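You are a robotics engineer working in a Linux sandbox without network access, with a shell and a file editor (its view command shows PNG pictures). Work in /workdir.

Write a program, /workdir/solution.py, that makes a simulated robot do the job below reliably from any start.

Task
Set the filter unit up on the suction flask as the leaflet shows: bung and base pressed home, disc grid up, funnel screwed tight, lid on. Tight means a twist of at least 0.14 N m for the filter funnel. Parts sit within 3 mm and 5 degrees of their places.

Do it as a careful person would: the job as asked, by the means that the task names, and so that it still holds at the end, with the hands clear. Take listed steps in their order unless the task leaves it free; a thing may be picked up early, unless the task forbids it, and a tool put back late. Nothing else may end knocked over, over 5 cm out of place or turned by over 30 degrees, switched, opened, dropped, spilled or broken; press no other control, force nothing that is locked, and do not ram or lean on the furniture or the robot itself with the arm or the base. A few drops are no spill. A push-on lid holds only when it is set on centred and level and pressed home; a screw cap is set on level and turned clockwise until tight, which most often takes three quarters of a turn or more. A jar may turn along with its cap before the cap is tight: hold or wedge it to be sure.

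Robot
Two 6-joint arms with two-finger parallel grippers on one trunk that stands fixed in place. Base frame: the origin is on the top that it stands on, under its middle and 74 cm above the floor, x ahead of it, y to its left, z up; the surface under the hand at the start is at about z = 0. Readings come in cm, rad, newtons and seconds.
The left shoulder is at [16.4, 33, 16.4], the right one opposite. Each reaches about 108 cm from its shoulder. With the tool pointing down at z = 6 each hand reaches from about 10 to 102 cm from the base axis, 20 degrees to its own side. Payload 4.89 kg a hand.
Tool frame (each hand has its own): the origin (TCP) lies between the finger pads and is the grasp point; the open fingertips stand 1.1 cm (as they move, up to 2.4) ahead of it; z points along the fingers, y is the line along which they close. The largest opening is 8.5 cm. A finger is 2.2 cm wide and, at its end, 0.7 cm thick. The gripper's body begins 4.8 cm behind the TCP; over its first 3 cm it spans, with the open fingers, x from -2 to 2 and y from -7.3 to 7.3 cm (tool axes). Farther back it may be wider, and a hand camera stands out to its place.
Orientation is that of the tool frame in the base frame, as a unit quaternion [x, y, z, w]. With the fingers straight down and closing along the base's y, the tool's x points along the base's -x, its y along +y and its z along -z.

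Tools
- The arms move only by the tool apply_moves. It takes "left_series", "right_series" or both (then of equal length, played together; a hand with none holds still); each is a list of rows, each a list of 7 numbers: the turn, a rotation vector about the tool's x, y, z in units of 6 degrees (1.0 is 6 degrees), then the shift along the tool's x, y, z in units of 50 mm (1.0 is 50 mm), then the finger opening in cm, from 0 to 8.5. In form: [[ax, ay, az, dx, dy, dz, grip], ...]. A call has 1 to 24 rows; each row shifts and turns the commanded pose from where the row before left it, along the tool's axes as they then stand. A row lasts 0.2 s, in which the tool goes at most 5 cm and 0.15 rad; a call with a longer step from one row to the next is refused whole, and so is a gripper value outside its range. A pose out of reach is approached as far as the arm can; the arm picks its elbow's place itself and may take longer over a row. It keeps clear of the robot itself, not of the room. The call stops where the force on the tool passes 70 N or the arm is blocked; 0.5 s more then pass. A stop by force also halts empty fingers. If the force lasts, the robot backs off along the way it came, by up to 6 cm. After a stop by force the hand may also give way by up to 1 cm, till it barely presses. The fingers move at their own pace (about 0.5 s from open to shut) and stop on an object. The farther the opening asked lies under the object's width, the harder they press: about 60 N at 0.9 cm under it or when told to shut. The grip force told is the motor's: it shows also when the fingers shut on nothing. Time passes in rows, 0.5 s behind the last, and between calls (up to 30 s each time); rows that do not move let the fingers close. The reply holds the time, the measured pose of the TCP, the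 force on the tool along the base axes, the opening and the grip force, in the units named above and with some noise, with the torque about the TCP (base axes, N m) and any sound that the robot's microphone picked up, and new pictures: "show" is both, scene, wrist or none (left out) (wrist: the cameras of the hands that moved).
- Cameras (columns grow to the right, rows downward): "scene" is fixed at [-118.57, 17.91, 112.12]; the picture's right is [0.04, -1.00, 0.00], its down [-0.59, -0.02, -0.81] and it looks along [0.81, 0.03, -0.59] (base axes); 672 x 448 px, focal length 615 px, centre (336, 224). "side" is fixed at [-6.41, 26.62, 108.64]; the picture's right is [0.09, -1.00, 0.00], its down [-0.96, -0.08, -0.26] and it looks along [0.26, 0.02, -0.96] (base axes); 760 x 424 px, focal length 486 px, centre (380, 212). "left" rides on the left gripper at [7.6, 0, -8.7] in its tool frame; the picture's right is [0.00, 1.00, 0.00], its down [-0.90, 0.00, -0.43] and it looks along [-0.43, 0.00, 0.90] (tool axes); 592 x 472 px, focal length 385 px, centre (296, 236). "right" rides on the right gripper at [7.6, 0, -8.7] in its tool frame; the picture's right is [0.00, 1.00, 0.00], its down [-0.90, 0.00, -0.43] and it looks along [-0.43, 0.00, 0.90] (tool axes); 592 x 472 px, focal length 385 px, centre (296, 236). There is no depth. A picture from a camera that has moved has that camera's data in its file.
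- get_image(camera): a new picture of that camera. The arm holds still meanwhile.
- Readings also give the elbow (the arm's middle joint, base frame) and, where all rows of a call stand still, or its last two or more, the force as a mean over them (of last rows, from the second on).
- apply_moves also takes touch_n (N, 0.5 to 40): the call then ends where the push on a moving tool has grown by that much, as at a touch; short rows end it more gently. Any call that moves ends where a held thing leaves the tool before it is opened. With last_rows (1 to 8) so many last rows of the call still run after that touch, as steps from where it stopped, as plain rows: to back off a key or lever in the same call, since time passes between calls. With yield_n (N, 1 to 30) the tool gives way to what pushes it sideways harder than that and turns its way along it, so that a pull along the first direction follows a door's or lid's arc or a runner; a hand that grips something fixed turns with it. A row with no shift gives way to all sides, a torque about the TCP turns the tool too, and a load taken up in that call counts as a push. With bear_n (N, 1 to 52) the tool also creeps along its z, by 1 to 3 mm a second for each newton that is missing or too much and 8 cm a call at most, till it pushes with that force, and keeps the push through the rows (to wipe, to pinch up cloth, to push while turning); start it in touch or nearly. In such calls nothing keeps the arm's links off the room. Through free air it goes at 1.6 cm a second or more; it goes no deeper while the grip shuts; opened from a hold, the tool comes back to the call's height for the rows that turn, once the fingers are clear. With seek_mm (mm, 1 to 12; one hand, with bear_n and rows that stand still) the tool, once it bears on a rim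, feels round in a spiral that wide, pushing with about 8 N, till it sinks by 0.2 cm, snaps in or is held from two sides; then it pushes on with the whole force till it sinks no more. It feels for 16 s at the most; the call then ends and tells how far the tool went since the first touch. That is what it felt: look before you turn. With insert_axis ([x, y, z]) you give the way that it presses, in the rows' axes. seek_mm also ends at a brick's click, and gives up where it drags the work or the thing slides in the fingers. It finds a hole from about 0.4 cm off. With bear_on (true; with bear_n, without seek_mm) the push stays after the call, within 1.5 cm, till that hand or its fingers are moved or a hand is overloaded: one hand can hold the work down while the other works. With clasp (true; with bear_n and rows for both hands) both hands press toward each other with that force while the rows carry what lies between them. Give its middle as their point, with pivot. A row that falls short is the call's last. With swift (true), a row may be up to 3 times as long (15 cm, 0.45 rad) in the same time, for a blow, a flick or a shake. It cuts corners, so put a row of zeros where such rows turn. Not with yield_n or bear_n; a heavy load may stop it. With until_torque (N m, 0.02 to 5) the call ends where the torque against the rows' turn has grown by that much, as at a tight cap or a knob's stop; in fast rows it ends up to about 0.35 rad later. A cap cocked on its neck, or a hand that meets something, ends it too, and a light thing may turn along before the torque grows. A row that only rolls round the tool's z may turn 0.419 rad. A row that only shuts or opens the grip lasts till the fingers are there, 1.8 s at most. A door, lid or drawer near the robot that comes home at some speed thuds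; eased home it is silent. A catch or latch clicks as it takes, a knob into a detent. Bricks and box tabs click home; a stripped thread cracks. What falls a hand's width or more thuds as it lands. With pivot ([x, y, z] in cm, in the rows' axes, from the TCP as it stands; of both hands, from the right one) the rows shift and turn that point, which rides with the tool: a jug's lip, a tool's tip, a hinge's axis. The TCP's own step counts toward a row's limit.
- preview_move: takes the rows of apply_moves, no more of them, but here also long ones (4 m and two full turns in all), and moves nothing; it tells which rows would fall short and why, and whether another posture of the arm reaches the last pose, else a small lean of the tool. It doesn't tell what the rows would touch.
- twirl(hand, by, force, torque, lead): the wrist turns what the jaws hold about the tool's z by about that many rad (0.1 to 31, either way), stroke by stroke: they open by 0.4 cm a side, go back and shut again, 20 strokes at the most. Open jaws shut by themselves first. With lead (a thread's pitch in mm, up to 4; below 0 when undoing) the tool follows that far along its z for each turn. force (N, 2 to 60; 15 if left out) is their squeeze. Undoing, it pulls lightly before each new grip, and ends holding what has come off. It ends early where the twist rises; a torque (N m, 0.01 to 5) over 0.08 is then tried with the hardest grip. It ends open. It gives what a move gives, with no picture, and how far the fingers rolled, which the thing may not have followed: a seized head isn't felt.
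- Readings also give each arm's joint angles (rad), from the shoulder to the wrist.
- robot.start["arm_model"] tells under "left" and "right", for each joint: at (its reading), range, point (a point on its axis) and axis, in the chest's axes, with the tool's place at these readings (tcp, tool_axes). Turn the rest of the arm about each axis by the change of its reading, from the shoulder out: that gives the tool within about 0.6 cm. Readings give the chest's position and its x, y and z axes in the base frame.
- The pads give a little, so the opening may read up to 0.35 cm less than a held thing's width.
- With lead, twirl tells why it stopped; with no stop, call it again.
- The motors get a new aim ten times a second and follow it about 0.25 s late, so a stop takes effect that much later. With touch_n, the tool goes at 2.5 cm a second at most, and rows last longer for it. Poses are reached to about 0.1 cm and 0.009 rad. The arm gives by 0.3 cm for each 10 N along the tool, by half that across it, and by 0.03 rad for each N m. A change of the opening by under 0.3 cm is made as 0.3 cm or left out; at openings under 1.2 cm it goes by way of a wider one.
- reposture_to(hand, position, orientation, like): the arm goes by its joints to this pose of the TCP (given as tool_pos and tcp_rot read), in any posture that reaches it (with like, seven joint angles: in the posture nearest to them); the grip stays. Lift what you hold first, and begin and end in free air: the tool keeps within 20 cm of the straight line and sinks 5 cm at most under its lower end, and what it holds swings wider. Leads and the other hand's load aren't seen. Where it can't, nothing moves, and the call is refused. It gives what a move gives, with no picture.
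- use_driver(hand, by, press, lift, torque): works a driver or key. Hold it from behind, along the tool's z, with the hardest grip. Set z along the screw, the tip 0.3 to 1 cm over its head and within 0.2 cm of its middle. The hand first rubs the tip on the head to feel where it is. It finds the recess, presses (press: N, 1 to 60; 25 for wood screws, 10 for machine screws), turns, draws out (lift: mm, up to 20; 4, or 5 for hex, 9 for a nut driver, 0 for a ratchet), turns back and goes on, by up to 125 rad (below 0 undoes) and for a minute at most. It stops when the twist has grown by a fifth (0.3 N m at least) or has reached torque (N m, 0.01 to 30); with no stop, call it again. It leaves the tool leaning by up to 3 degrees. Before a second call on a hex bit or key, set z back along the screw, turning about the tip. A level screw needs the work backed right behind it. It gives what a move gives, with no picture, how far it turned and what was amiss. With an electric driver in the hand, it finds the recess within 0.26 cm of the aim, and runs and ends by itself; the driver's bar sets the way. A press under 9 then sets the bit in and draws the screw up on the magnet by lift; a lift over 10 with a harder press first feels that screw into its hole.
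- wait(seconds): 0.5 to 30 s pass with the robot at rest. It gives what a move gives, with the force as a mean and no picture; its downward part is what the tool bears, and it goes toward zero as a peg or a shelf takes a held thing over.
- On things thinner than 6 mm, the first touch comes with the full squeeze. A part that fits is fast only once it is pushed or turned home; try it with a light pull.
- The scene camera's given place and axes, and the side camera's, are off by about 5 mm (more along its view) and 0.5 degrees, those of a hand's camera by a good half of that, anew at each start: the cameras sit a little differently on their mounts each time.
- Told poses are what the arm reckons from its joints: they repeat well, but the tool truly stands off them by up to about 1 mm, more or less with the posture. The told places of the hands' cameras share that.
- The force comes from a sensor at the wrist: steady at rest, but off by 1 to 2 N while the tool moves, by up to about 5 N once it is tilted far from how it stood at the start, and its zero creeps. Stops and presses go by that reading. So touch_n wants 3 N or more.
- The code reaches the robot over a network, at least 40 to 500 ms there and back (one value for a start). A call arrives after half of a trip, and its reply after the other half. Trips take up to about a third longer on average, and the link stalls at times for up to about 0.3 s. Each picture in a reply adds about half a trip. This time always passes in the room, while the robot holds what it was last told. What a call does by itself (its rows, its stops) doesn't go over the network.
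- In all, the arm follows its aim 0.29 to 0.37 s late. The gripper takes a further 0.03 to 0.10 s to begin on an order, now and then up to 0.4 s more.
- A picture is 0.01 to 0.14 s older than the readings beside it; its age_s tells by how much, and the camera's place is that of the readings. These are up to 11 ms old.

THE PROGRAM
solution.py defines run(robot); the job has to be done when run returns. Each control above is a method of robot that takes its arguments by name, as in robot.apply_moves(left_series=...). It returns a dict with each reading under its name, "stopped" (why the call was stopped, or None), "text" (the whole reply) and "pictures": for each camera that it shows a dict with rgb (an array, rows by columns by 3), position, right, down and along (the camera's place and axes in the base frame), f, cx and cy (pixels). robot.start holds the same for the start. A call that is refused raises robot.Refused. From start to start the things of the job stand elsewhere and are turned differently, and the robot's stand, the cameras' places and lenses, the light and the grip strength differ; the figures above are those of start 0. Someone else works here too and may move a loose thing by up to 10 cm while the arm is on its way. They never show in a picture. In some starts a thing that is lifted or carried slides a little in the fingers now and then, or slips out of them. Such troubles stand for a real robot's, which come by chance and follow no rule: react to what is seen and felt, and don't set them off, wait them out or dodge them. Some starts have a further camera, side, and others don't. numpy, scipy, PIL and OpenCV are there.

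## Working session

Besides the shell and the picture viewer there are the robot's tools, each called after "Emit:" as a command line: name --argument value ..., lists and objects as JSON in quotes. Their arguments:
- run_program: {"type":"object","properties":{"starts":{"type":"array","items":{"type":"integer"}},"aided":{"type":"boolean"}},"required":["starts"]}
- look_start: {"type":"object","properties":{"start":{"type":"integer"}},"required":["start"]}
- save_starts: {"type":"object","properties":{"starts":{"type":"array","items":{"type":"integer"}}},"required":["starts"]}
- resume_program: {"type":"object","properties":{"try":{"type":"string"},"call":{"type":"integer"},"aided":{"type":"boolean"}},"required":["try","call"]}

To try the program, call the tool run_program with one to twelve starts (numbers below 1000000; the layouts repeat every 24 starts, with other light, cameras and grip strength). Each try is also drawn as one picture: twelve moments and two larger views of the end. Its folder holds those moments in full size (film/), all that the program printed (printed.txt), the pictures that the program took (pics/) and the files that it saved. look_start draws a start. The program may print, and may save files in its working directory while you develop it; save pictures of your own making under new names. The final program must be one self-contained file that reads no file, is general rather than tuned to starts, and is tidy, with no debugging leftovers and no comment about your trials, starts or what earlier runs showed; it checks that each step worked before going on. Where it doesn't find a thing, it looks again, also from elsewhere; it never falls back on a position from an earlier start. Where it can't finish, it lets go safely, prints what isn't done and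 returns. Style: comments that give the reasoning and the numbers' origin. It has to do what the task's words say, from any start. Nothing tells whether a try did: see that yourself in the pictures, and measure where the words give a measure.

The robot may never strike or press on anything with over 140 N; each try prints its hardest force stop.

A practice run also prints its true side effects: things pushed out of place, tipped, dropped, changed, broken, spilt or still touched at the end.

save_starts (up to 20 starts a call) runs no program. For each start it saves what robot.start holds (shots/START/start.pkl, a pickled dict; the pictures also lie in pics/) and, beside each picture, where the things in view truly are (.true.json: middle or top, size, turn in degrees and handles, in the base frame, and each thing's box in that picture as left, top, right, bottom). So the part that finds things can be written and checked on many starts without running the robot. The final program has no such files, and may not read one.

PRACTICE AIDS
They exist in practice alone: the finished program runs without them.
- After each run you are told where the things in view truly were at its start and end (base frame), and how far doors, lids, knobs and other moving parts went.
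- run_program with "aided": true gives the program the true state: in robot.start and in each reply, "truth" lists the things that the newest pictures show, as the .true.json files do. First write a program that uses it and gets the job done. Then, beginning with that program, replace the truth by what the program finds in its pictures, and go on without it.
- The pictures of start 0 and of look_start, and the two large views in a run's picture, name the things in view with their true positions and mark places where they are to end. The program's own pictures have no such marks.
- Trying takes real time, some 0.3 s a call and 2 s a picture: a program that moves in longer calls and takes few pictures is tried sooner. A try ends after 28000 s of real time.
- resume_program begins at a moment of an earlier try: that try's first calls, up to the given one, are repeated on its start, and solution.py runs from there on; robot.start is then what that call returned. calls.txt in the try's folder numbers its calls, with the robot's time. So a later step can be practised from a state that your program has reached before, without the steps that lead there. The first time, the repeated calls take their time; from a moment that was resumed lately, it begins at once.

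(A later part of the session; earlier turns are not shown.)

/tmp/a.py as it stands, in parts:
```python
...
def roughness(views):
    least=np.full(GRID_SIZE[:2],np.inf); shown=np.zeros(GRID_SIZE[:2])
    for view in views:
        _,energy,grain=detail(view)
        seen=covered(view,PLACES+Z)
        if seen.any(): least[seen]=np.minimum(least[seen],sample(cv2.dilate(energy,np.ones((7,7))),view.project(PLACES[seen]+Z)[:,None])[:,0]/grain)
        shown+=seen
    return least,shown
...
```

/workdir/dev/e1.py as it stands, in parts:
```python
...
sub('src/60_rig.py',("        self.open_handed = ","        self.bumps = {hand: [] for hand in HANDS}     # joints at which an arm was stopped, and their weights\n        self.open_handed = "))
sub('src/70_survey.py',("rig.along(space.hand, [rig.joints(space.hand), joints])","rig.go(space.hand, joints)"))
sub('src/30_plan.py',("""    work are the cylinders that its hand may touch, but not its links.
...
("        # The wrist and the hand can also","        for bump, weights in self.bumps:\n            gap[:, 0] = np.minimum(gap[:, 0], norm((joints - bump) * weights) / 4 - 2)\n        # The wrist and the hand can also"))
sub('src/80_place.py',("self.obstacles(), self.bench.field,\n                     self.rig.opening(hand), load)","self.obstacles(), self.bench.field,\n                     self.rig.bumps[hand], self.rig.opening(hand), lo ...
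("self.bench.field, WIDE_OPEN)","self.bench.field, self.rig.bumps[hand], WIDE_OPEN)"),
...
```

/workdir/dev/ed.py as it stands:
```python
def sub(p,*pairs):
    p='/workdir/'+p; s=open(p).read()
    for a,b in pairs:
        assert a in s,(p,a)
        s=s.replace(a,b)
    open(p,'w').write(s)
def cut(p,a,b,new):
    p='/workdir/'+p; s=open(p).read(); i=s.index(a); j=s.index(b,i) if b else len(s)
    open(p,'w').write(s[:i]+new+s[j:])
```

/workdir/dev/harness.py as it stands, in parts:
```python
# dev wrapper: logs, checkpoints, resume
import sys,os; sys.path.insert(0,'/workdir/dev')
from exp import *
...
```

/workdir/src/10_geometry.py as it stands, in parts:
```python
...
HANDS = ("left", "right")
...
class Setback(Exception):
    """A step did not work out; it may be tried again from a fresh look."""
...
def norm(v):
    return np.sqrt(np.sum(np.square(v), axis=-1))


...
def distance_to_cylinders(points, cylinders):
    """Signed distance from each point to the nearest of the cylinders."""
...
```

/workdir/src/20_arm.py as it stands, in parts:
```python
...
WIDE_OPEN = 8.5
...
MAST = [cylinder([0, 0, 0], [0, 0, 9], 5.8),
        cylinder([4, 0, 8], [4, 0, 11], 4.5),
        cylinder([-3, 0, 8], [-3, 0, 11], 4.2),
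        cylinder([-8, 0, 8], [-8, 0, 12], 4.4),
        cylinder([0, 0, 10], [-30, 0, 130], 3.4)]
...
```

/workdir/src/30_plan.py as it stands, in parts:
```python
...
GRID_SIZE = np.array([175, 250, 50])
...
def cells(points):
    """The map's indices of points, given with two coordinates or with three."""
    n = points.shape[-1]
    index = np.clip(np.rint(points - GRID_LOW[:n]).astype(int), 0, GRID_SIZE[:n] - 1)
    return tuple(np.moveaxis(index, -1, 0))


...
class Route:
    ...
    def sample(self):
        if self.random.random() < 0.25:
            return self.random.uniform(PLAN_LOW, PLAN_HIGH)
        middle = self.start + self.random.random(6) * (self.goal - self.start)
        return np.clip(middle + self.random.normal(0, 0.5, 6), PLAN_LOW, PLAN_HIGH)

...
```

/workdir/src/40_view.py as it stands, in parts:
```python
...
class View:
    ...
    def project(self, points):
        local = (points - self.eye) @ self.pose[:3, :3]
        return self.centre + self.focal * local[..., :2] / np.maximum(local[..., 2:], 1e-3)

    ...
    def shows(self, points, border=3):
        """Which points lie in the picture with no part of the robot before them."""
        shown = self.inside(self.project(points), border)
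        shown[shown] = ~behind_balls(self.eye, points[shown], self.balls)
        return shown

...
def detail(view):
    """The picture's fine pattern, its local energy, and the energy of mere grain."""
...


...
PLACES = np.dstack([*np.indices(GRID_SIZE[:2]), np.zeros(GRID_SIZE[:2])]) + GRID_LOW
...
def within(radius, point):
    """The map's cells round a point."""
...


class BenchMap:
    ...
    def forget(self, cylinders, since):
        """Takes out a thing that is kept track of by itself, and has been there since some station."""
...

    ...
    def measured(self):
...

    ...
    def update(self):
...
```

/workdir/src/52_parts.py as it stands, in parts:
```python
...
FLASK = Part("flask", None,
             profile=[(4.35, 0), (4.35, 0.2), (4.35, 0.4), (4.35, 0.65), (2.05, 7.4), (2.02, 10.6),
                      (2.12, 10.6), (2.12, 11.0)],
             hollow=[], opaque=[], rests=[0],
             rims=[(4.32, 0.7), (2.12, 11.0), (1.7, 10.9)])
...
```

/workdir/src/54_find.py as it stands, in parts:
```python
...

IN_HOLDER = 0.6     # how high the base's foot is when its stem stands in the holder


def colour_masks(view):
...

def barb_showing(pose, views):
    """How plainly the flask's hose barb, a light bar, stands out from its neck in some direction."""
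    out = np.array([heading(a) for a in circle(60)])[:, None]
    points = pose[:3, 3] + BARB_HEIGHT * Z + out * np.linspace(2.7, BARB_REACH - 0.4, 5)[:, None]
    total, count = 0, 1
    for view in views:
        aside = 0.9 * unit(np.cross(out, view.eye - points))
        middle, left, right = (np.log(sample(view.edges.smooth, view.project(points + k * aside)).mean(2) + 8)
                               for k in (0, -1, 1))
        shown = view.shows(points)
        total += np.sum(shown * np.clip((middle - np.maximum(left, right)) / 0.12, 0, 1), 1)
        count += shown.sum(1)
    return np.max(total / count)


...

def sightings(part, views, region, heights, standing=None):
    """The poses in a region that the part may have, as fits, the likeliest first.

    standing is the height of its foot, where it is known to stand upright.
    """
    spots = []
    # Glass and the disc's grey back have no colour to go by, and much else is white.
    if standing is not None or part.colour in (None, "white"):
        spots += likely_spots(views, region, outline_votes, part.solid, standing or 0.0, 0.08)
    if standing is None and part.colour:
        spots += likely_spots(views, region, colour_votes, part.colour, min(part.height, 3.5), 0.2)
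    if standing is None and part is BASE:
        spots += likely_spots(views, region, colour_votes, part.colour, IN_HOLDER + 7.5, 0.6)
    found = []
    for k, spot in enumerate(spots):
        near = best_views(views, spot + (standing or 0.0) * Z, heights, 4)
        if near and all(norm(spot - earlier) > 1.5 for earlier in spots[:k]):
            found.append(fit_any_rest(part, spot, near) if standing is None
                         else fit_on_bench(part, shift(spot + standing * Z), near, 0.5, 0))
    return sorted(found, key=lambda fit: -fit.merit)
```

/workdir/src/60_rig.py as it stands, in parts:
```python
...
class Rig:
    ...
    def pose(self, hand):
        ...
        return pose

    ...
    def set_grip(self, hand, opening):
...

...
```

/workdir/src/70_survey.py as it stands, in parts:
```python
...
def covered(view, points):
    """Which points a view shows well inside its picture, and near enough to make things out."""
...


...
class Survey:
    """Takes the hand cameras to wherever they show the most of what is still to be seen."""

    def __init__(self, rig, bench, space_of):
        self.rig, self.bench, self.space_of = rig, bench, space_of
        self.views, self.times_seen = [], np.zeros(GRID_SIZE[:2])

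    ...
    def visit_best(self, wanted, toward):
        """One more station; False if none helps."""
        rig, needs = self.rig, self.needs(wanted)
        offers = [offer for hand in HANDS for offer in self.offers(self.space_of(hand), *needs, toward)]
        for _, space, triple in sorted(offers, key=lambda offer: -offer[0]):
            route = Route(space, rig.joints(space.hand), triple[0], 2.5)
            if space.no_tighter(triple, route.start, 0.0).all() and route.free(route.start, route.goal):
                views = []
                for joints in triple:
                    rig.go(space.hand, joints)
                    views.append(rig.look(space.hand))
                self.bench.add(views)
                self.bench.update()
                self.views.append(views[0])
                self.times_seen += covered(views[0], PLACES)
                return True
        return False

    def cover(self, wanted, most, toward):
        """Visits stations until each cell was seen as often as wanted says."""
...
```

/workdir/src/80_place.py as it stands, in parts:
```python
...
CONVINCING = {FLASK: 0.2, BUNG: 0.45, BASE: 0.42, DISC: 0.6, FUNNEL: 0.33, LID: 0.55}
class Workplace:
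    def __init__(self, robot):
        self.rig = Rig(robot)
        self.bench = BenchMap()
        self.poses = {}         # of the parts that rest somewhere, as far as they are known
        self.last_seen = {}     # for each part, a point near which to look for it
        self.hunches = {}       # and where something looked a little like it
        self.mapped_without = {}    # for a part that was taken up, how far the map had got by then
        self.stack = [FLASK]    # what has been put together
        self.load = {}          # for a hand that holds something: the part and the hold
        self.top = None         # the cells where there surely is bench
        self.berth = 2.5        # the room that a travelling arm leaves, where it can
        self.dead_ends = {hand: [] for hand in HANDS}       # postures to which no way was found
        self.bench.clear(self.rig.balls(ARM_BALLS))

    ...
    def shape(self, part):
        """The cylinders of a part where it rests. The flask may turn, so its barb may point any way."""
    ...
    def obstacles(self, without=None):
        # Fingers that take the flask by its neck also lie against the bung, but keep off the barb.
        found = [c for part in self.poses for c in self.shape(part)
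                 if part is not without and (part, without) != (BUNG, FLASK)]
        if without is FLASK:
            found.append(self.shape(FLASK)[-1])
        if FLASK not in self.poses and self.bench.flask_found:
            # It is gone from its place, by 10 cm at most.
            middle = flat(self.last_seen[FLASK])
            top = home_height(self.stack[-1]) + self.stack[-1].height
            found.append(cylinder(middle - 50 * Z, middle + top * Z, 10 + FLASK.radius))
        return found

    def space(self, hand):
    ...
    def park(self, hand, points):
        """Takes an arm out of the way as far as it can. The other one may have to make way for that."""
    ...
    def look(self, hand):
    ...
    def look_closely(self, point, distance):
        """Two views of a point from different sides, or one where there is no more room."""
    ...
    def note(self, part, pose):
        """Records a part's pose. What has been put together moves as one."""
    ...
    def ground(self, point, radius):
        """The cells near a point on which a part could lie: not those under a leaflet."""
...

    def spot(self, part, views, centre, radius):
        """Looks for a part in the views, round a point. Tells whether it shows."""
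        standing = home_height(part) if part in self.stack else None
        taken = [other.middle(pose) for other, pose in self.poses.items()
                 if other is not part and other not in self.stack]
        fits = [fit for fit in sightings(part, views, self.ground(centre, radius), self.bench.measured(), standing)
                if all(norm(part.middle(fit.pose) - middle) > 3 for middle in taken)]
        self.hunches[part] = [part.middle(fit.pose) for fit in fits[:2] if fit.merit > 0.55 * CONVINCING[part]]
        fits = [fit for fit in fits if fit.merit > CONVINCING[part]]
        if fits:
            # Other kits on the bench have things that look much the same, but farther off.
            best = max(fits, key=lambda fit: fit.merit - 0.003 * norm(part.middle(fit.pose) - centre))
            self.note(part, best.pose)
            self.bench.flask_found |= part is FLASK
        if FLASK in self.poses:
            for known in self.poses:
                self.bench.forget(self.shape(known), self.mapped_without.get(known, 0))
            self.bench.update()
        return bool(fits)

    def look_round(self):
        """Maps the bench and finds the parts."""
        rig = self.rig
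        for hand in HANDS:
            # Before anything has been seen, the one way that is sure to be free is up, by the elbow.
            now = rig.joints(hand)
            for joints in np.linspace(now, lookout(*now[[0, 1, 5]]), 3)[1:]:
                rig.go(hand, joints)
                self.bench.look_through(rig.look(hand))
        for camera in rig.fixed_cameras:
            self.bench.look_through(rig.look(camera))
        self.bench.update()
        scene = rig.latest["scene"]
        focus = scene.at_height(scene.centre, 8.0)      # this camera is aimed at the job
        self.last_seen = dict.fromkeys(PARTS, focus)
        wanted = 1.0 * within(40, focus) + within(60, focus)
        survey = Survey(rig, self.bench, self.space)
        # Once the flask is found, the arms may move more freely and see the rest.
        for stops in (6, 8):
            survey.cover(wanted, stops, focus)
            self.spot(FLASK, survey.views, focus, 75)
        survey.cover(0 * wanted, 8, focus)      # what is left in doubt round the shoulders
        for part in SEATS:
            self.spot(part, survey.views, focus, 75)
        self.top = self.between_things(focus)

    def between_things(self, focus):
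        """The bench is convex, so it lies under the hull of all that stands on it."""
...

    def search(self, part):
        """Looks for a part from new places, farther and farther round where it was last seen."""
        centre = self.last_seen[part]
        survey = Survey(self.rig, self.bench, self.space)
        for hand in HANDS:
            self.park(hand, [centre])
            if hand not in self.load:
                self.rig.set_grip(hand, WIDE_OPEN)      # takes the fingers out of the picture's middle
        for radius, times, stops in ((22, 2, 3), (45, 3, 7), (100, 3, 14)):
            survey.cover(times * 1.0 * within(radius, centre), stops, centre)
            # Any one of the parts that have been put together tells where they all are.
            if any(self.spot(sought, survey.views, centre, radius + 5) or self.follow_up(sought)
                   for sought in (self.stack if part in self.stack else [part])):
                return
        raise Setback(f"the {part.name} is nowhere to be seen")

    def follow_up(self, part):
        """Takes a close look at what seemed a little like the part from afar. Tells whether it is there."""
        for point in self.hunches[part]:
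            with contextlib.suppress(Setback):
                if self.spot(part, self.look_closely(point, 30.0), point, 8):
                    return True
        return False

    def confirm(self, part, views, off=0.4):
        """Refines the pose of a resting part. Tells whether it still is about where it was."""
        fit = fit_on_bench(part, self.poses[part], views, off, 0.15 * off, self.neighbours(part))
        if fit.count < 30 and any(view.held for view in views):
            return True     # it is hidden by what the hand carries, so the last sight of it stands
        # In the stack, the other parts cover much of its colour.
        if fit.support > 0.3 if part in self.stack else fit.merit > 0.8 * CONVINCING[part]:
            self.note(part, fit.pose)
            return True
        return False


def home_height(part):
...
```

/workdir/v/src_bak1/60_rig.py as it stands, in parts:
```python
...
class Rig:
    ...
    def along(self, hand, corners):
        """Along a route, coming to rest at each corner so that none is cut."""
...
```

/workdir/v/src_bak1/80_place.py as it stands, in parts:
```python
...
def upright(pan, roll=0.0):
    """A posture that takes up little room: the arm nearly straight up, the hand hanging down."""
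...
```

```bash
cd /workdir; for r in runs/045_*; do echo $r $(ls $r | grep sv_ | sed 's/sv_//;s/.pkl//' | sort -n | tr '\n' ' '); done; bash dev/sm.sh $(cd runs; ls -d 045_*) 044_start37 044_start24; nproc; free -g
```

```text
runs/045_start49 49 98 100 133 211 307 374 469
runs/045_start51 50 82 84 149 184 215 304 399 484
runs/045_start52 49 78 80 157 227 290 376
runs/045_start53 51 77 79 113 147 219 308 394 481
runs/045_start54 49 76 78 167 300 347 404 491
runs/045_start55 49 76 78 133 222 319 388 419 512
runs/045_start58 50 85 87 129 155 179 203 227 251 275
runs/045_start60 50 97 99 138 213 312 407 452 544 564 608 695 713 757 847 867 912 1001 1022 1066 1157
runs/045_start62 49 76 78 161 269 357
runs/045_start68 49 75 77 138 174 205 307
== 045_start49
@0 r-0 SLIP @115 S:bu found133 t0/0 r-0 bu@ snap @170 r60 SLIP @187 lose:ba S:ba found211 t67/69 lose:ba found218 t90/90 l60 ba@7.73 snap @263 !!, 'st 8: the force on the tool passed its limit at 70 N (the readings  @266 r-0 SLIP @282 S:di found307 t0/0 r-0 di@15.56 @340 r75 SLIP @356 S:fu found374 t90/91 r90 fu@15.24 r-0 t T T @429 r-0 SLIP @446 lose:li S:li found469 t0/0 r-0 li@21.97
== 045_start51
@0 r-0 SLIP bu@12.64 @105 snap @118 r60 SLIP ba@5.78 @132 S:ba found149 t180/180 l120 SLIP @167 S:ba found184 t180/180 r-155 SLIP @198 S:ba found215 t68/69 r30 ba@7.78 snap @256 r-15 di@-0.02 r-0 SLIP di@2.38 @287 S:di found304 t0/0 r-0 di@15.43m5 @361 l75 SLIP @379 S:fu found399 t89/91 l90 fu@ r-0 t T T @449 r15 SLIP @465 S:li found484 t0/0 r-0 li@21.98
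== 045_start52
@0 lose:bu l-0 SLIP bu@11.92 @111 snap @124 l30 SLIP @140 S:ba found157 t68/69 l30 snap ba@7.62 @194 l-0 SLIP di@6.99 @210 S:di found227 t0/0 l-0 di@15.55 @258 l45 SLIP @273 S:fu found290 t91/91 l45 fu@15.27 l-0 t T T @340 l-0 SLIP @355 lose:li S:li found376 t0/0 l15 li@21.93
== 045_start53
@0 r15 SLIP bu@4.09 @96 S:bu found113 t180/0 l120 SLIP @129 S:bu found147 t0/0 l45 bu@10.12 snap @185 r75 SLIP ba@ @202 S:ba found219 t180/90 r-135 ba@2.95 l60 ba@7.88 snap @277 r-0 SLIP @291 S:di found308 t0/0 r-0 di@15.57m3 @353 l60 SLIP @371 lose:fu S:fu found394 t91/91 r45 fu@15.28 r-0 t T T @446 r30 SLIP li@3.97 @464 S:li found481 t0/0 r30 li@21.97
== 045_start54
@0 r-60 r30 SLIP @110 snap @124 r60 SLIP @139 lose:ba S:ba found167 t180/180 r145 @179 SETBACK('THE RIGHT ARM HAS NO FREE WAY') @180 @181 SETBACK('THE RIGHT ARM HAS NO FREE WAY') @182 @183 SETBACK('THE RIGHT ARM HAS NO FREE WAY') @184 @185 SETBACK('THE RIGHT ARM HAS NO FREE WAY') @186 @187 SETBACK('THE RIGHT ARM HAS NO FREE WAY') @188 ba@2.82 r75 snap ba@7.74 @236 r-0 SLIP @252 @261 r-0 SLIP @277 lose:fu S:fu found300 t180/180 r105 fu@2.97 r45 lose:li S:li @491 SETBACK('THE LID IS NOWHERE TO BE SEEN')
== 045_start55
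@0 r-15 r15 SLIP @109 lose:bu S:bu found133 t180/0 r120 bu@1.83 l30 bu@9.94 snap @188 r60 SLIP @204 S:ba found222 t180/180 r135 ba@2.85 l30 ba@7.74 snap @284 r-30 SLIP di@6.43 @302 S:di found319 t0/0 l30 di@0.08 l-0 di@15.43 @370 S:fu found388 t90/91 r-0 SLIP @402 S:fu found419 t92/91 r60 fu@m2 l-0 t T T @480 l15 SLIP @495 S:li found512 t0/0 l15 li@21.94
== 045_start58
@0 r30 lose:fl SLIP @106 lose:bu S:bu found129 t180/180 lose:bu @129 SETBACK('NO HAND CAN TAKE IT WHERE IT LIES') @129 S:bu found155 t180/180 lose:bu @155 SETBACK('NO HAND CAN TAKE IT WHERE IT LIES') @155 S:bu found179 t180/180 lose:bu @179 SETBACK('NO HAND CAN TAKE IT WHERE IT LIES') @179 S:bu found203 t180/180 lose:bu @203 SETBACK('NO HAND CAN TAKE IT WHERE IT LIES') @203 S:bu found227 t180/180 lose:bu @227 SETBACK('NO HAND CAN TAKE IT WHERE IT LIES') @227 S:bu found251 t180/180 lose:bu @251 SETBACK('NO HAND CAN TAKE IT WHERE IT LIES') @251 S:bu found275 t180/180 lose:bu @275 SETBACK('NO HAND CAN TAKE IT WHERE IT LIES')
== 045_start60
@0 r-0 SLIP @115 lose:bu S:bu found138 t0/0 r-0 bu@9.85 snap @175 r-95 SLIP @191 lose:ba S:ba found213 t180/90 r145 ba@2.75 r45 ba@7.77 snap @276 r15 SLIP di@5.35 @294 S:di found312 t0/0 r-0 di@15.47m4 @366 lose:fu found369 t91/91 r-45 @382 !!['the right upper arm leant on something, up to 6 N'] @383 !!['the right upper arm leant on something, up to 4 N'] @383 BLOCKED('THE RIGHT UPPER ARM LEANT ON SOMETHING, UP TO 6 N') @383 !!) @384 SLIP @389 S:fu @544 SETBACK('THE FUNNEL IS NOWHERE TO BE SEEN') @544 S:fu @695 SETBACK('THE FUNNEL IS NOWHERE TO BE SEEN') @695 S:fu @847 SETBACK('THE FUNNEL IS NOWHERE TO BE SEEN') @847 S:fu @1001 SETBACK('THE FUNNEL IS NOWHERE TO BE SEEN') @1001 S:fu @1157 SETBACK('THE FUNNEL IS NOWHERE TO BE SEEN')
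== 045_start62
@0 l15 SLIP bu@12.54 @101 @116 SETBACK('IT STILL STANDS 15 MM PROUD') @116 snap @122 !!, 'st 8: the force on the tool passed its limit at 70 N (the readings  @125 l60 SLIP @139 lose:ba S:ba found161 t67/69 l45 ba@7.74 snap @198 !!, 'st 8: the force on the tool passed its limit at 70 N (the readings  @201 l-0 SLIP di@16.66 @226 @235 l60 SLIP fu@6.36 @251 S:fu found269 t91/91 l60 fu@15.25 l-0 t T T @323 l-0 SLIP @339 S:li found357 t0/0 l-0 li@21.96
== 045_start68
@0 l-0 SLIP bu@11.93 @100 snap @113 lose:ba S:ba found138 t104/107 l85 SLIP @154 S:ba found174 t180/180 l-135 SLIP @188 S:ba found205 t67/69 l30 ba@7.71 snap @244 l-0 SLIP di@17.43 @266 @274 l-90 SLIP @290 S:fu found307 t90/91 l75 fu@15.25 l-0 t T T @359 l-0 SLIP li@24.24 @380
== 044_start37
@0 r-0 bu@9.75 snap @123 r-105 ba@2.72 r45 ba@7.77 snap @180 r15 di@0.01 r-0 SLIP @210 lose:di S:di @378 SETBACK('THE DISC IS NOWHERE TO BE SEEN') @378 lose:di S:di found564 t91/90 lose:di @564 SETBACK('NO HAND CAN TAKE IT WHERE IT LIES') @564 S:di found618 t180/90 lose:di @618 SETBACK('NO HAND CAN TAKE IT WHERE IT LIES') @618 S:di @797 SETBACK('THE DISC IS NOWHERE TO BE SEEN') @797 S:di found849 t89/90 lose:di @849 SETBACK('NO HAND CAN TAKE IT WHERE IT LIES') @849 S:di found918 t180/90 lose:di @918 SETBACK('NO HAND CAN TAKE IT WHERE IT LIES') @918 S:di found934 t90/90 lose:di @934 SETBACK('NO HAND CAN TAKE IT WHERE IT LIES')
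== 044_start24
@0 l-0 SLIP @102 S:bu found126 t64/65 l-90 bu@1.72 l30 bu@10.05 snap @184 l60 ba@7.79 snap @225 l-30 di@0.03 l-0 SLIP @262 S:di found277 t180/180 lose:di @277 SETBACK('NO HAND CAN TAKE IT WHERE IT LIES') @277 S:di found292 t180/180 lose:di @292 SETBACK('NO HAND CAN TAKE IT WHERE IT LIES') @292 S:di found307 t180/180 lose:di @307 SETBACK('NO HAND CAN TAKE IT WHERE IT LIES') @307 S:di found323 t180/180 lose:di @323 SETBACK('NO HAND CAN TAKE IT WHERE IT LIES') @323 S:di found338 t180/180 lose:di @338 SETBACK('NO HAND CAN TAKE IT WHERE IT LIES') @338 S:di found353 t180/180 lose:di @353 SETBACK('NO HAND CAN TAKE IT WHERE IT LIES') @353 S:di found368 t180/180 lose:di @368 SETBACK('NO HAND CAN TAKE IT WHERE IT LIES')
2
               total        used        free      shared  buff/cache   available
Mem:               3           0           3           0           0           3
Swap:              0           0           0
```

View /workdir/v/m1.png

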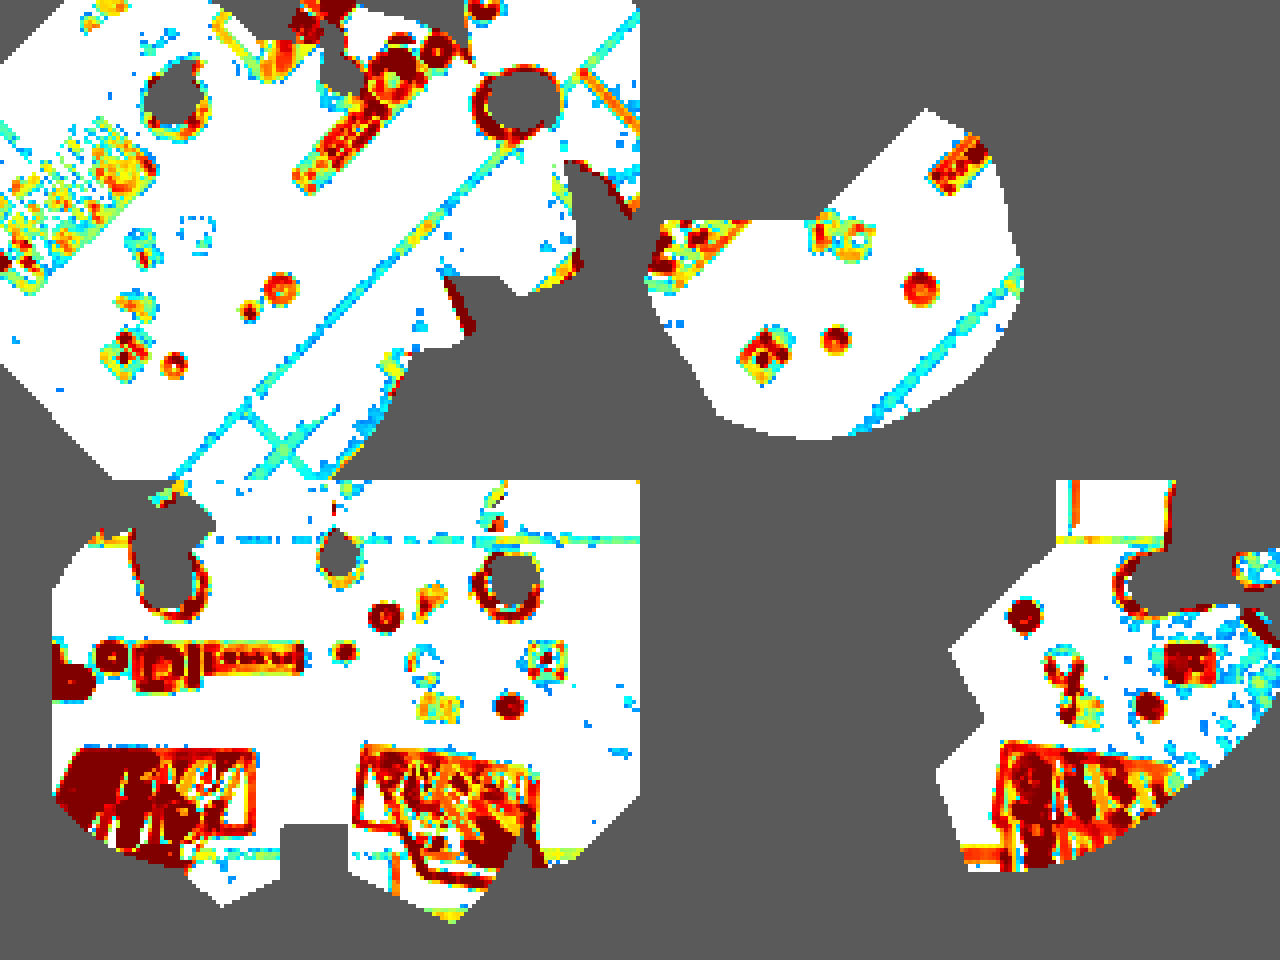

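```bash
cd /workdir; cp -r src v/src_bak4; cat > /tmp/e.py <<'E'
import sys; sys.path.insert(0,'/workdir/dev')
from ed import *
sub('src/54_find.py',
('''def barb_showing(pose, views):''','''def roughness(views):
    """The least detail that any view shows at each cell, in units of its grain; nan where none shows it."""
    least = np.full(GRID_SIZE[:2], np.nan)
    for view in views:
        _, energy, grain = detail(view)
        shown = sample(ndimage.grey_dilation(energy, 7), view.project(PLACES + Z)) / grain
        least = np.where(covered(view, PLACES + Z), np.fmin(least, shown), least)
    return least


def patches(region):
    """The middles of those pieces of a region that are about as large as a part."""
    pieces, count = ndimage.label(ndimage.binary_opening(region, np.ones((2, 2))))
    return [PLACES[pieces == k].mean(0) for k in range(1, count + 1) if 6 < np.sum(pieces == k) < 150]


def barb_showing(pose, views):'''),
('''IN_HOLDER = 0.6     # how high the base's foot is when its stem stands in the holder
''','''IN_HOLDER = 0.6     # how high the base's foot is when its stem stands in the holder
ROUGH = 8.0         # in units of the grain: bare bench shows about half this much detail, things several times it
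'''),
('''def sightings(part, views, region, heights, standing=None):
    """The poses in a region that the part may have, as fits, the likeliest first.

    standing is the height of its foot, where it is known to stand upright.
    """
    spots = []
''','''def sightings(part, views, region, heights, standing=None, hints=()):
    """The poses in a region that the part may have, as fits.

    standing is the height of its foot, where it is known to stand upright.
    hints are spots that are tried whatever they look like.
    """
    spots = []
'''),
('''    found = []
    for k, spot in enumerate(spots):''','''    spots += hints
    found = []
    for k, spot in enumerate(spots):'''),
('''    return sorted(found, key=lambda fit: -fit.merit)''','''    return found'''))
cut('src/80_place.py','    def spot(self, part, views','    def look_round','''    def newcomers(self, views, region, centre):
        """Where something unknown lies on bench that was bare at first; the nearest few."""
        free = distance_to_cylinders(PLACES + Z, self.obstacles() + MAST) > 2
        spots = patches(region & free & (self.first_sight < ROUGH) & (roughness(views) > ROUGH))
        return sorted(spots, key=lambda spot: norm(spot - centre))[:3]

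    def candidates(self, part, views, centre, radius):
        """What looks at least a little like the part in the views, round a point; the likeliest first."""
        standing = home_height(part) if part in self.stack else None
        region = self.ground(centre, radius)
        hints = self.newcomers(views, region, centre) if standing is None else []
        taken = [other.middle(pose) for other, pose in self.poses.items()
                 if other is not part and other not in self.stack]
        fits = []
        for fit in sightings(part, views, region, self.bench.measured(), standing, hints):
            middle = part.middle(fit.pose)
            # Other kits on the bench have things that look much the same, but those were there all along.
            fit.merit *= 0.7 if self.first_sight[cells(middle[:2])] > ROUGH else 1.0
            if fit.merit > 0.55 * CONVINCING[part] and all(norm(middle - other) > 3 for other in taken):
                fits.append(fit)
        return sorted(fits, key=lambda fit: (fit.merit < CONVINCING[part],
                                             0.003 * norm(part.middle(fit.pose) - centre) - fit.merit))

    def accept(self, part, fits):
        """Takes the first of some fits for the part, if it is convincing. Tells whether it is."""
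        found = bool(fits) and fits[0].merit >= CONVINCING[part]
        if found:
            self.note(part, fits[0].pose)
            self.bench.flask_found |= part is FLASK
        if FLASK in self.poses:
            for known in self.poses:
                self.bench.forget(self.shape(known), self.mapped_without.get(known, 0))
            self.bench.update()
        return found

    def spot(self, part, views, centre, radius):
        """Looks for a part in the views, round a point. Tells whether it shows."""
        return self.accept(part, self.candidates(part, views, centre, radius))

''')
cut('src/80_place.py','    def search(self, part):','    def confirm(','''    def search(self, part):
        """Looks for a part from new places, farther and farther round where it was last seen."""
        centre = self.last_seen[part]
        survey, tried = Survey(self.rig, self.bench, self.space, self.look), []
        for hand in HANDS:
            self.park(hand, [centre])
            if hand not in self.load:
                self.rig.set_grip(hand, WIDE_OPEN)      # takes the fingers out of the picture's middle
        for radius, times, stops in ((22, 2, 3), (45, 3, 7), (100, 3, 14)):
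            survey.cover(times * 1.0 * within(radius, centre), stops, centre)
            # Any one of the parts that have been put together tells where they all are.
            for sought in self.stack if part in self.stack else [part]:
                for fit in self.candidates(sought, survey.views, centre, radius + 5)[:3]:
                    if all(norm(fit.pose[:3, 3] - other) > 3 for other in tried):
                        tried.append(fit.pose[:3, 3])
                        if self.follow_up(sought, fit):
                            return
        raise Setback(f"the {part.name} is nowhere to be seen")

    def follow_up(self, part, fit):
        """Takes a close look at what seemed like the part from afar. Tells whether it is there."""
        if part in self.stack and self.accept(part, [fit]):
            return True     # nothing else looks like that, and it stands in one way only
        point = part.middle(fit.pose)
        try:
            views = self.look_closely(point, 30.0)
        except (Blocked, Slipped):
            raise
        except Setback:
            return self.accept(part, [fit])
        return self.spot(part, views + fit.views[:3 - len(views)], point, 8)

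''')
sub('src/80_place.py',
('''        self.hunches = {}       # and where something looked a little like it
''',''),
('''        self.top = None         # the cells where there surely is bench
''','''        self.top = None         # the cells where there surely is bench
        self.first_sight = np.full(GRID_SIZE[:2], np.nan)       # its roughness at first, without the parts
'''),
('survey = Survey(rig, self.bench, self.space)','survey = Survey(rig, self.bench, self.space, self.look)'),
('''        self.top = self.between_things(focus)
''','''        self.top = self.between_things(focus)
        self.first_sight = roughness(survey.views) * (distance_to_cylinders(PLACES + Z, self.obstacles() + MAST) > 3)
'''))
sub('src/70_survey.py',
('''    def __init__(self, rig, bench, space_of):
        self.rig, self.bench, self.space_of = rig, bench, space_of''','''    def __init__(self, rig, bench, space_of, look):
        self.rig, self.bench, self.space_of, self.look = rig, bench, space_of, look'''),
('views.append(rig.look(space.hand))','views.append(self.look(space.hand))'))
E
python3 /tmp/e.py; cat src/10_geometry.py | sed -n 20,125p; cat src/30_plan.py; cat dev/lib.py
```

```text
class Setback(Exception):
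    """A step did not work out; it may be tried again from a fresh look."""


class Blocked(Setback):
    """The arm met something where the way was thought to be free."""


class Slipped(Setback):
    """What was in the fingers has left them."""


def norm(v):
    return np.sqrt(np.sum(np.square(v), axis=-1))


def unit(v):
    return v / np.maximum(norm(v), 1e-9)[..., None]


def angle(a, b):
    return np.arccos(np.clip(np.sum(unit(a) * unit(b), axis=-1), -1, 1))


def flat(v):
    return v * np.array([1.0, 1.0, 0.0])


def heading(a):
    return np.array([np.cos(a), np.sin(a), 0.0])


def circle(n):
    return np.arange(n) * 2 * np.pi / n


def shift(v):
    pose = np.eye(4)
    pose[:3, 3] = v
    return pose


def turn(rotvec):
    pose = np.eye(4)
    pose[:3, :3] = cv2.Rodrigues(np.asarray(rotvec, float))[0]
    return pose


def rotvec(pose):
    return Rotation.from_matrix(pose[..., :3, :3]).as_rotvec()


def inv(pose):
    return np.linalg.inv(pose)


def apply(pose, points):
    return points @ pose[:3, :3].T + pose[:3, 3]


def frame(origin, z, x=None):
    """The pose at origin with that z axis, and its x axis as near to x as can be."""
    z = unit(np.asarray(z, float))
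    if x is None:
        x = Z if abs(z[2]) < 0.95 else X
    y = unit(np.cross(z, x))
    pose = shift(origin)
    pose[:3, :3] = np.c_[np.cross(y, z), y, z]
    return pose


def line(a, b, steps):
    """The poses that lead straight from a (left out) to b."""
    spin = rotvec(inv(a) @ b)
    return np.array([shift(t * (b[:3, 3] - a[:3, 3])) @ a @ turn(t * spin)
                     for t in np.arange(1, steps + 1) / steps])


def unlikeness(a, b):
    """How far two poses are apart; about 1 for 3 cm or for 25 degrees."""
    return norm(((a - b) * [1.5, 1.5, 1.5, 0.3]).ravel())


def cylinder(a, b, radius):
    """An obstacle: middle, axis, half length, radius."""
    a, b = np.asarray(a, float), np.asarray(b, float)
    return np.r_[(a + b) / 2, unit(b - a), norm(b - a) / 2, radius]


def distance_to_cylinders(points, cylinders):
    """Signed distance from each point to the nearest of the cylinders."""
    cylinders = np.asarray(cylinders, np.float32)
    middle, axis = cylinders[:, :3], cylinders[:, 3:6]
    p = points.reshape(-1, 3).T.astype(np.float32)
    along = axis @ p - np.sum(middle * axis, 1)[:, None]
    square = np.sum(p * p, 0) - 2 * middle @ p + np.sum(middle * middle, 1)[:, None]
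    out = np.sqrt(np.maximum(square - along * along, 0)) - cylinders[:, 7:8]
    end = np.abs(along) - cylinders[:, 6:7]
    gap = np.where((out > 0) & (end > 0), np.sqrt(out * out + end * end), np.maximum(out, end))
    return gap.min(0).reshape(points.shape[:-1])
# ---------------------------------------------------------------------------
# Keeping clear of the room, and finding ways through it.
# ---------------------------------------------------------------------------

GRID_LOW = np.array([-50.0, -125.0, 0.0])   # the map has 1 cm cells and covers both arms' reach
GRID_SIZE = np.array([175, 250, 50])
STOREYS = np.arange(GRID_SIZE[2])


def cells(points):
    """The map's indices of points, given with two coordinates or with three."""
    n = points.shape[-1]
    index = np.clip(np.rint(points - GRID_LOW[:n]).astype(int), 0, GRID_SIZE[:n] - 1)
    return tuple(np.moveaxis(index, -1, 0))


def under(heights):
    return (STOREYS <= heights[:, :, None]) & (heights[:, :, None] > 0)


def distance_field(solid):
    if not solid.any():
        return np.full(GRID_SIZE, 99.0, np.float32)
    field = ndimage.distance_transform_edt(~solid).astype(np.float32)
    field[:, :, -1] = 99.0      # points above the map are looked up in its top layer
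    return field


class Space:
    """Where one arm may be, with a given finger opening and load, while the other stands still.

    bumps are postures to keep away from, and work the cylinders that the hand
    may touch, but not the links.
    """

    def __init__(self, hand, other_joints, obstacles, field, bumps, opening, load=(), work=()):
        self.hand, self.field, self.bumps, self.work = hand, field, bumps, work
        self.obstacles = np.array(MAST + HEAD_ROOM + COLUMN[OTHER[hand]] + obstacles
                                  + arm_cylinders(OTHER[hand], other_joints))
        self.on_the_tool = np.vstack([gripper_balls(opening), CAMERA_BALLS, np.reshape(load, (-1, 4))])
        radii = np.r_[ARM_BALLS[:, -1], self.on_the_tool[:, -1]]
        # Fingertips must come close to things, and the shoulder can't help it; the rest has no need to.
        self.keep_off = radii + np.minimum(0.7, 0.18 * radii)
        self.keep_off[:BEYOND_SHOULDER] -= 0.3
        self.keep_off_self = radii + 0.7

    def gaps(self, joints):
        """The centres of the balls, and what room each has beyond its safety margin."""
        centres = robot_balls(self.hand, joints, self.on_the_tool)[0]
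        arm, wrist, hand = slice(len(ARM_BALLS)), slice(FIRST_OF_WRIST, None), slice(len(ARM_BALLS), None)
        gap = np.minimum(centres[..., 2], distance_to_cylinders(centres, self.obstacles))
        if len(self.work):
            gap[:, arm] = np.minimum(gap[:, arm], distance_to_cylinders(centres[:, arm], self.work))
        # The map is good to about one cell.
        mapped = ndimage.map_coordinates(self.field, np.moveaxis(centres - GRID_LOW, -1, 0), order=1, mode="nearest")
        gap = np.minimum(gap, mapped - 0.8) - self.keep_off
        for bump, weights in self.bumps:
            gap[:, 0] = np.minimum(gap[:, 0], norm((joints - bump) * weights) / 4 - 2)
        shoulder, side, upper, _, fore, link = links(self.hand, joints).transpose(1, 0, 2)[:6]
        # With the wrist right over the shoulder's axis, the robot may swing round to another posture.
        ahead = np.cross(UPPER_ARM * upper + FOREARM * fore + WRIST_LINK * link, side)[:, 2] * MIRROR[self.hand][1]
        gap[:, FIRST_OF_WRIST] = np.minimum(gap[:, FIRST_OF_WRIST], ahead - 4)
        # The wrist and the hand can also meet the arm that carries them.
        # The radii are those within which preview_move refuses to bring a fingertip.
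        elbow = shoulder + UPPER_ARM * upper + FORE_SIDE * side
        own = np.full_like(gap, 99.0)
        own[:, wrist] = distance_to_cylinders(centres[:, wrist], COLUMN[self.hand]) - 1.3
        for which, start, axis, length, radius in (
                (wrist, shoulder, side, UPPER_SIDE, 8.2),
                (wrist, shoulder + UPPER_SIDE * side + 2.5 * upper, upper, 0.0, 9.7),
                (wrist, shoulder + UPPER_SIDE * side, upper, UPPER_ARM, UPPER_GIRTH),
                (wrist, shoulder + UPPER_SIDE * side + 38 * upper, upper, 0.0, 11.0),
                (hand, elbow, fore, FOREARM, 5.3),
                (hand, elbow + FOREARM * fore - 2 * side, side, 15.0, 4.4)):
            offset = centres[:, which] - start[:, None]
            along = np.clip(offset @ axis[:, :, None], 0, length)
            own[:, which] = np.minimum(own[:, which], norm(offset - along * axis[:, None]) - radius)
        return centres, np.minimum(gap, own - self.keep_off_self)

    def clearance(self, joints):
        """The least room left, for joints of any leading shape; -9 where they are NaN."""
        rows = np.reshape(joints, (-1, 6))
        result = np.full(len(rows), -9.0)
        valid = np.flatnonzero(~np.isnan(rows[:, 0]))
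        for k in range(0, len(valid), 100):
            result[valid[k:k + 100]] = self.gaps(rows[valid[k:k + 100]])[1].min(1)
        return result.reshape(np.shape(joints)[:-1])

    def no_tighter(self, joints, now, room):
        """Which balls have that much room, or at least as much as they have now."""
        gaps = self.gaps(np.vstack([now, np.reshape(joints, (-1, 6))]))[1]
        return (gaps[1:] > np.minimum(room, gaps[0] - 0.05)).reshape(*np.shape(joints)[:-1], -1)

    def rate(self, sequences, swing=(-9, 9)):
        """Joints and least clearance of each run of tool poses; -9 where it can't be followed.

        swing is the range that the first joint has to keep to.
        """
        joints = joints_for(self.hand, np.asarray(sequences))
        # A step of more than 2 rad means that a joint would have to pass its end.
        whole = ~np.isnan(joints).any((1, 2)) & ~(np.abs(np.diff(joints, axis=1)) > 2).any((1, 2))
        whole &= np.all((swing[0] <= joints[:, :, 0]) & (joints[:, :, 0] <= swing[1]), 1)
        room = np.full(len(joints), -9.0)
        room[whole] = self.clearance(joints[whole]).min(1, initial=99.0)
        return joints, room


def between(a, b, spacing):
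    """Joints from a (left out) to b, the arm's outline moving by about spacing cm a step."""
    steps = int(norm((b - a) * LEVER) / spacing) + 1
    return a + np.outer(np.arange(1, steps + 1) / steps, b - a)


class Route:
    """A search for a way between two postures, as corners with straight joint moves between."""

    def __init__(self, space, start, goal, berth):
        self.space, self.start, self.goal = space, start, goal
        self.ends, self.end_gaps = space.gaps(np.array([start, goal]))
        self.berth, self.flare = np.full(self.ends.shape[1], berth), min(0.2, 0.15 * berth)
        self.berth[:BEYOND_SHOULDER] = 0.0      # the shoulder has no way round anything
        self.random = np.random.default_rng(0)

    def allowed(self, joints):
        """Each ball keeps the whole berth, except near where it begins and ends."""
        centres, gaps = self.space.gaps(joints)
        away = norm(centres[:, None] - self.ends)
        need = np.minimum(self.berth, np.min(self.end_gaps - 0.2 + self.flare * away, axis=1))
        return bool(np.all(gaps >= need))

    def free(self, a, b):
        steps = between(a, b, 1.5)
        return self.allowed(steps[::-6]) and self.allowed(steps)

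    def drawn_back(self, joints, back, up):
        pose = tool_poses(self.space.hand, joints)[0]
        return joints_for(self.space.hand, shift(up * Z) @ pose @ shift(-back * Z))

    def over_the_top(self):
        """Straight, or else up, across and down, as low as will do."""
        if self.free(self.start, self.goal):
            return [self.start, self.goal]
        exits = []
        for end in (self.start, self.goal):
            options = [(back + up, self.drawn_back(end, back, up))
                       for back, up in ((0, 4), (5, 0), (0, 9), (5, 9), (0, 16), (0, 24), (0, 34))]
            exits.append([(0, end)] + [(cost, q) for cost, q in options
                                       if not np.isnan(q[0]) and self.free(end, q)])
        for (_, a), (_, b) in sorted(itertools.product(*exits), key=lambda p: p[0][0] + p[1][0]):
            if self.free(a, b):
                return [self.start, a, b, self.goal]
        return None

    def sample(self):
        if self.random.random() < 0.25:
            return self.random.uniform(PLAN_LOW, PLAN_HIGH)
        middle = self.start + self.random.random(6) * (self.goal - self.start)
        return np.clip(middle + self.random.normal(0, 0.5, 6), PLAN_LOW, PLAN_HIGH)

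    def grow(self, tree, target):
        """Extends a tree toward target as far as is free. Gives the node where it got to."""
        nodes, parents = tree
        last = int(np.argmin(norm((np.array(nodes) - target) * LEVER)))
        for step in between(nodes[last], target, 10.0):
            if not self.allowed(between(nodes[last], step, 1.5)):
                break
            nodes.append(step)
            parents.append(last)
            last = len(nodes) - 1
        return last

    def by_trees(self, rounds):
        """Two random trees, grown toward each other (RRT-Connect)."""
        trees = [([self.start], [-1]), ([self.goal], [-1])]
        for k in range(rounds):
            first, second = k % 2, 1 - k % 2
            tips = {first: self.grow(trees[first], self.sample())}
            meeting = trees[first][0][tips[first]]
            tips[second] = self.grow(trees[second], meeting)
            if np.allclose(trees[second][0][tips[second]], meeting):
                halves = [[], []]
                for side, node in tips.items():
                    while node >= 0:
                        halves[side].append(trees[side][0][node])
                        node = trees[side][1][node]
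                return halves[0][::-1] + halves[1][1:]
        return None

    def shortened(self, corners):
        kept, at = [corners[0]], 0
        while at < len(corners) - 1:
            at = next(k for k in range(len(corners) - 1, at, -1)
                      if k == at + 1 or self.free(corners[at], corners[k]))
            kept.append(corners[at])
        return kept

    def find(self, rounds):
        corners = self.over_the_top()
        if corners is None:
            corners = self.by_trees(rounds)
            if corners is None:
                return None
            # Cutting from either end in turn takes most of the random detours out.
            for _ in range(2):
                corners = self.shortened(corners)[::-1]
                corners = [corners[0]] + [q for a, b in zip(corners, corners[1:])
                                          for q in between(a, b, 12.0)]
        return self.shortened(corners)


def find_route(space, start, goal, wide):
    """A way with a wide berth, or failing that with a smaller one; empty if there is none."""
    if not space.no_tighter(goal, start, -0.5).all():
        return []
    routes = (Route(space, start, goal, berth).find(rounds)
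              for berth, rounds in ((wide, 200), (0.4 * wide, 400), (0.2, 400)))
    return next(filter(None, routes), [])
import glob as _g
for _f in sorted(_g.glob('/workdir/src/*.py')):
    exec(compile(open(_f).read(),_f,'exec'),globals())
```

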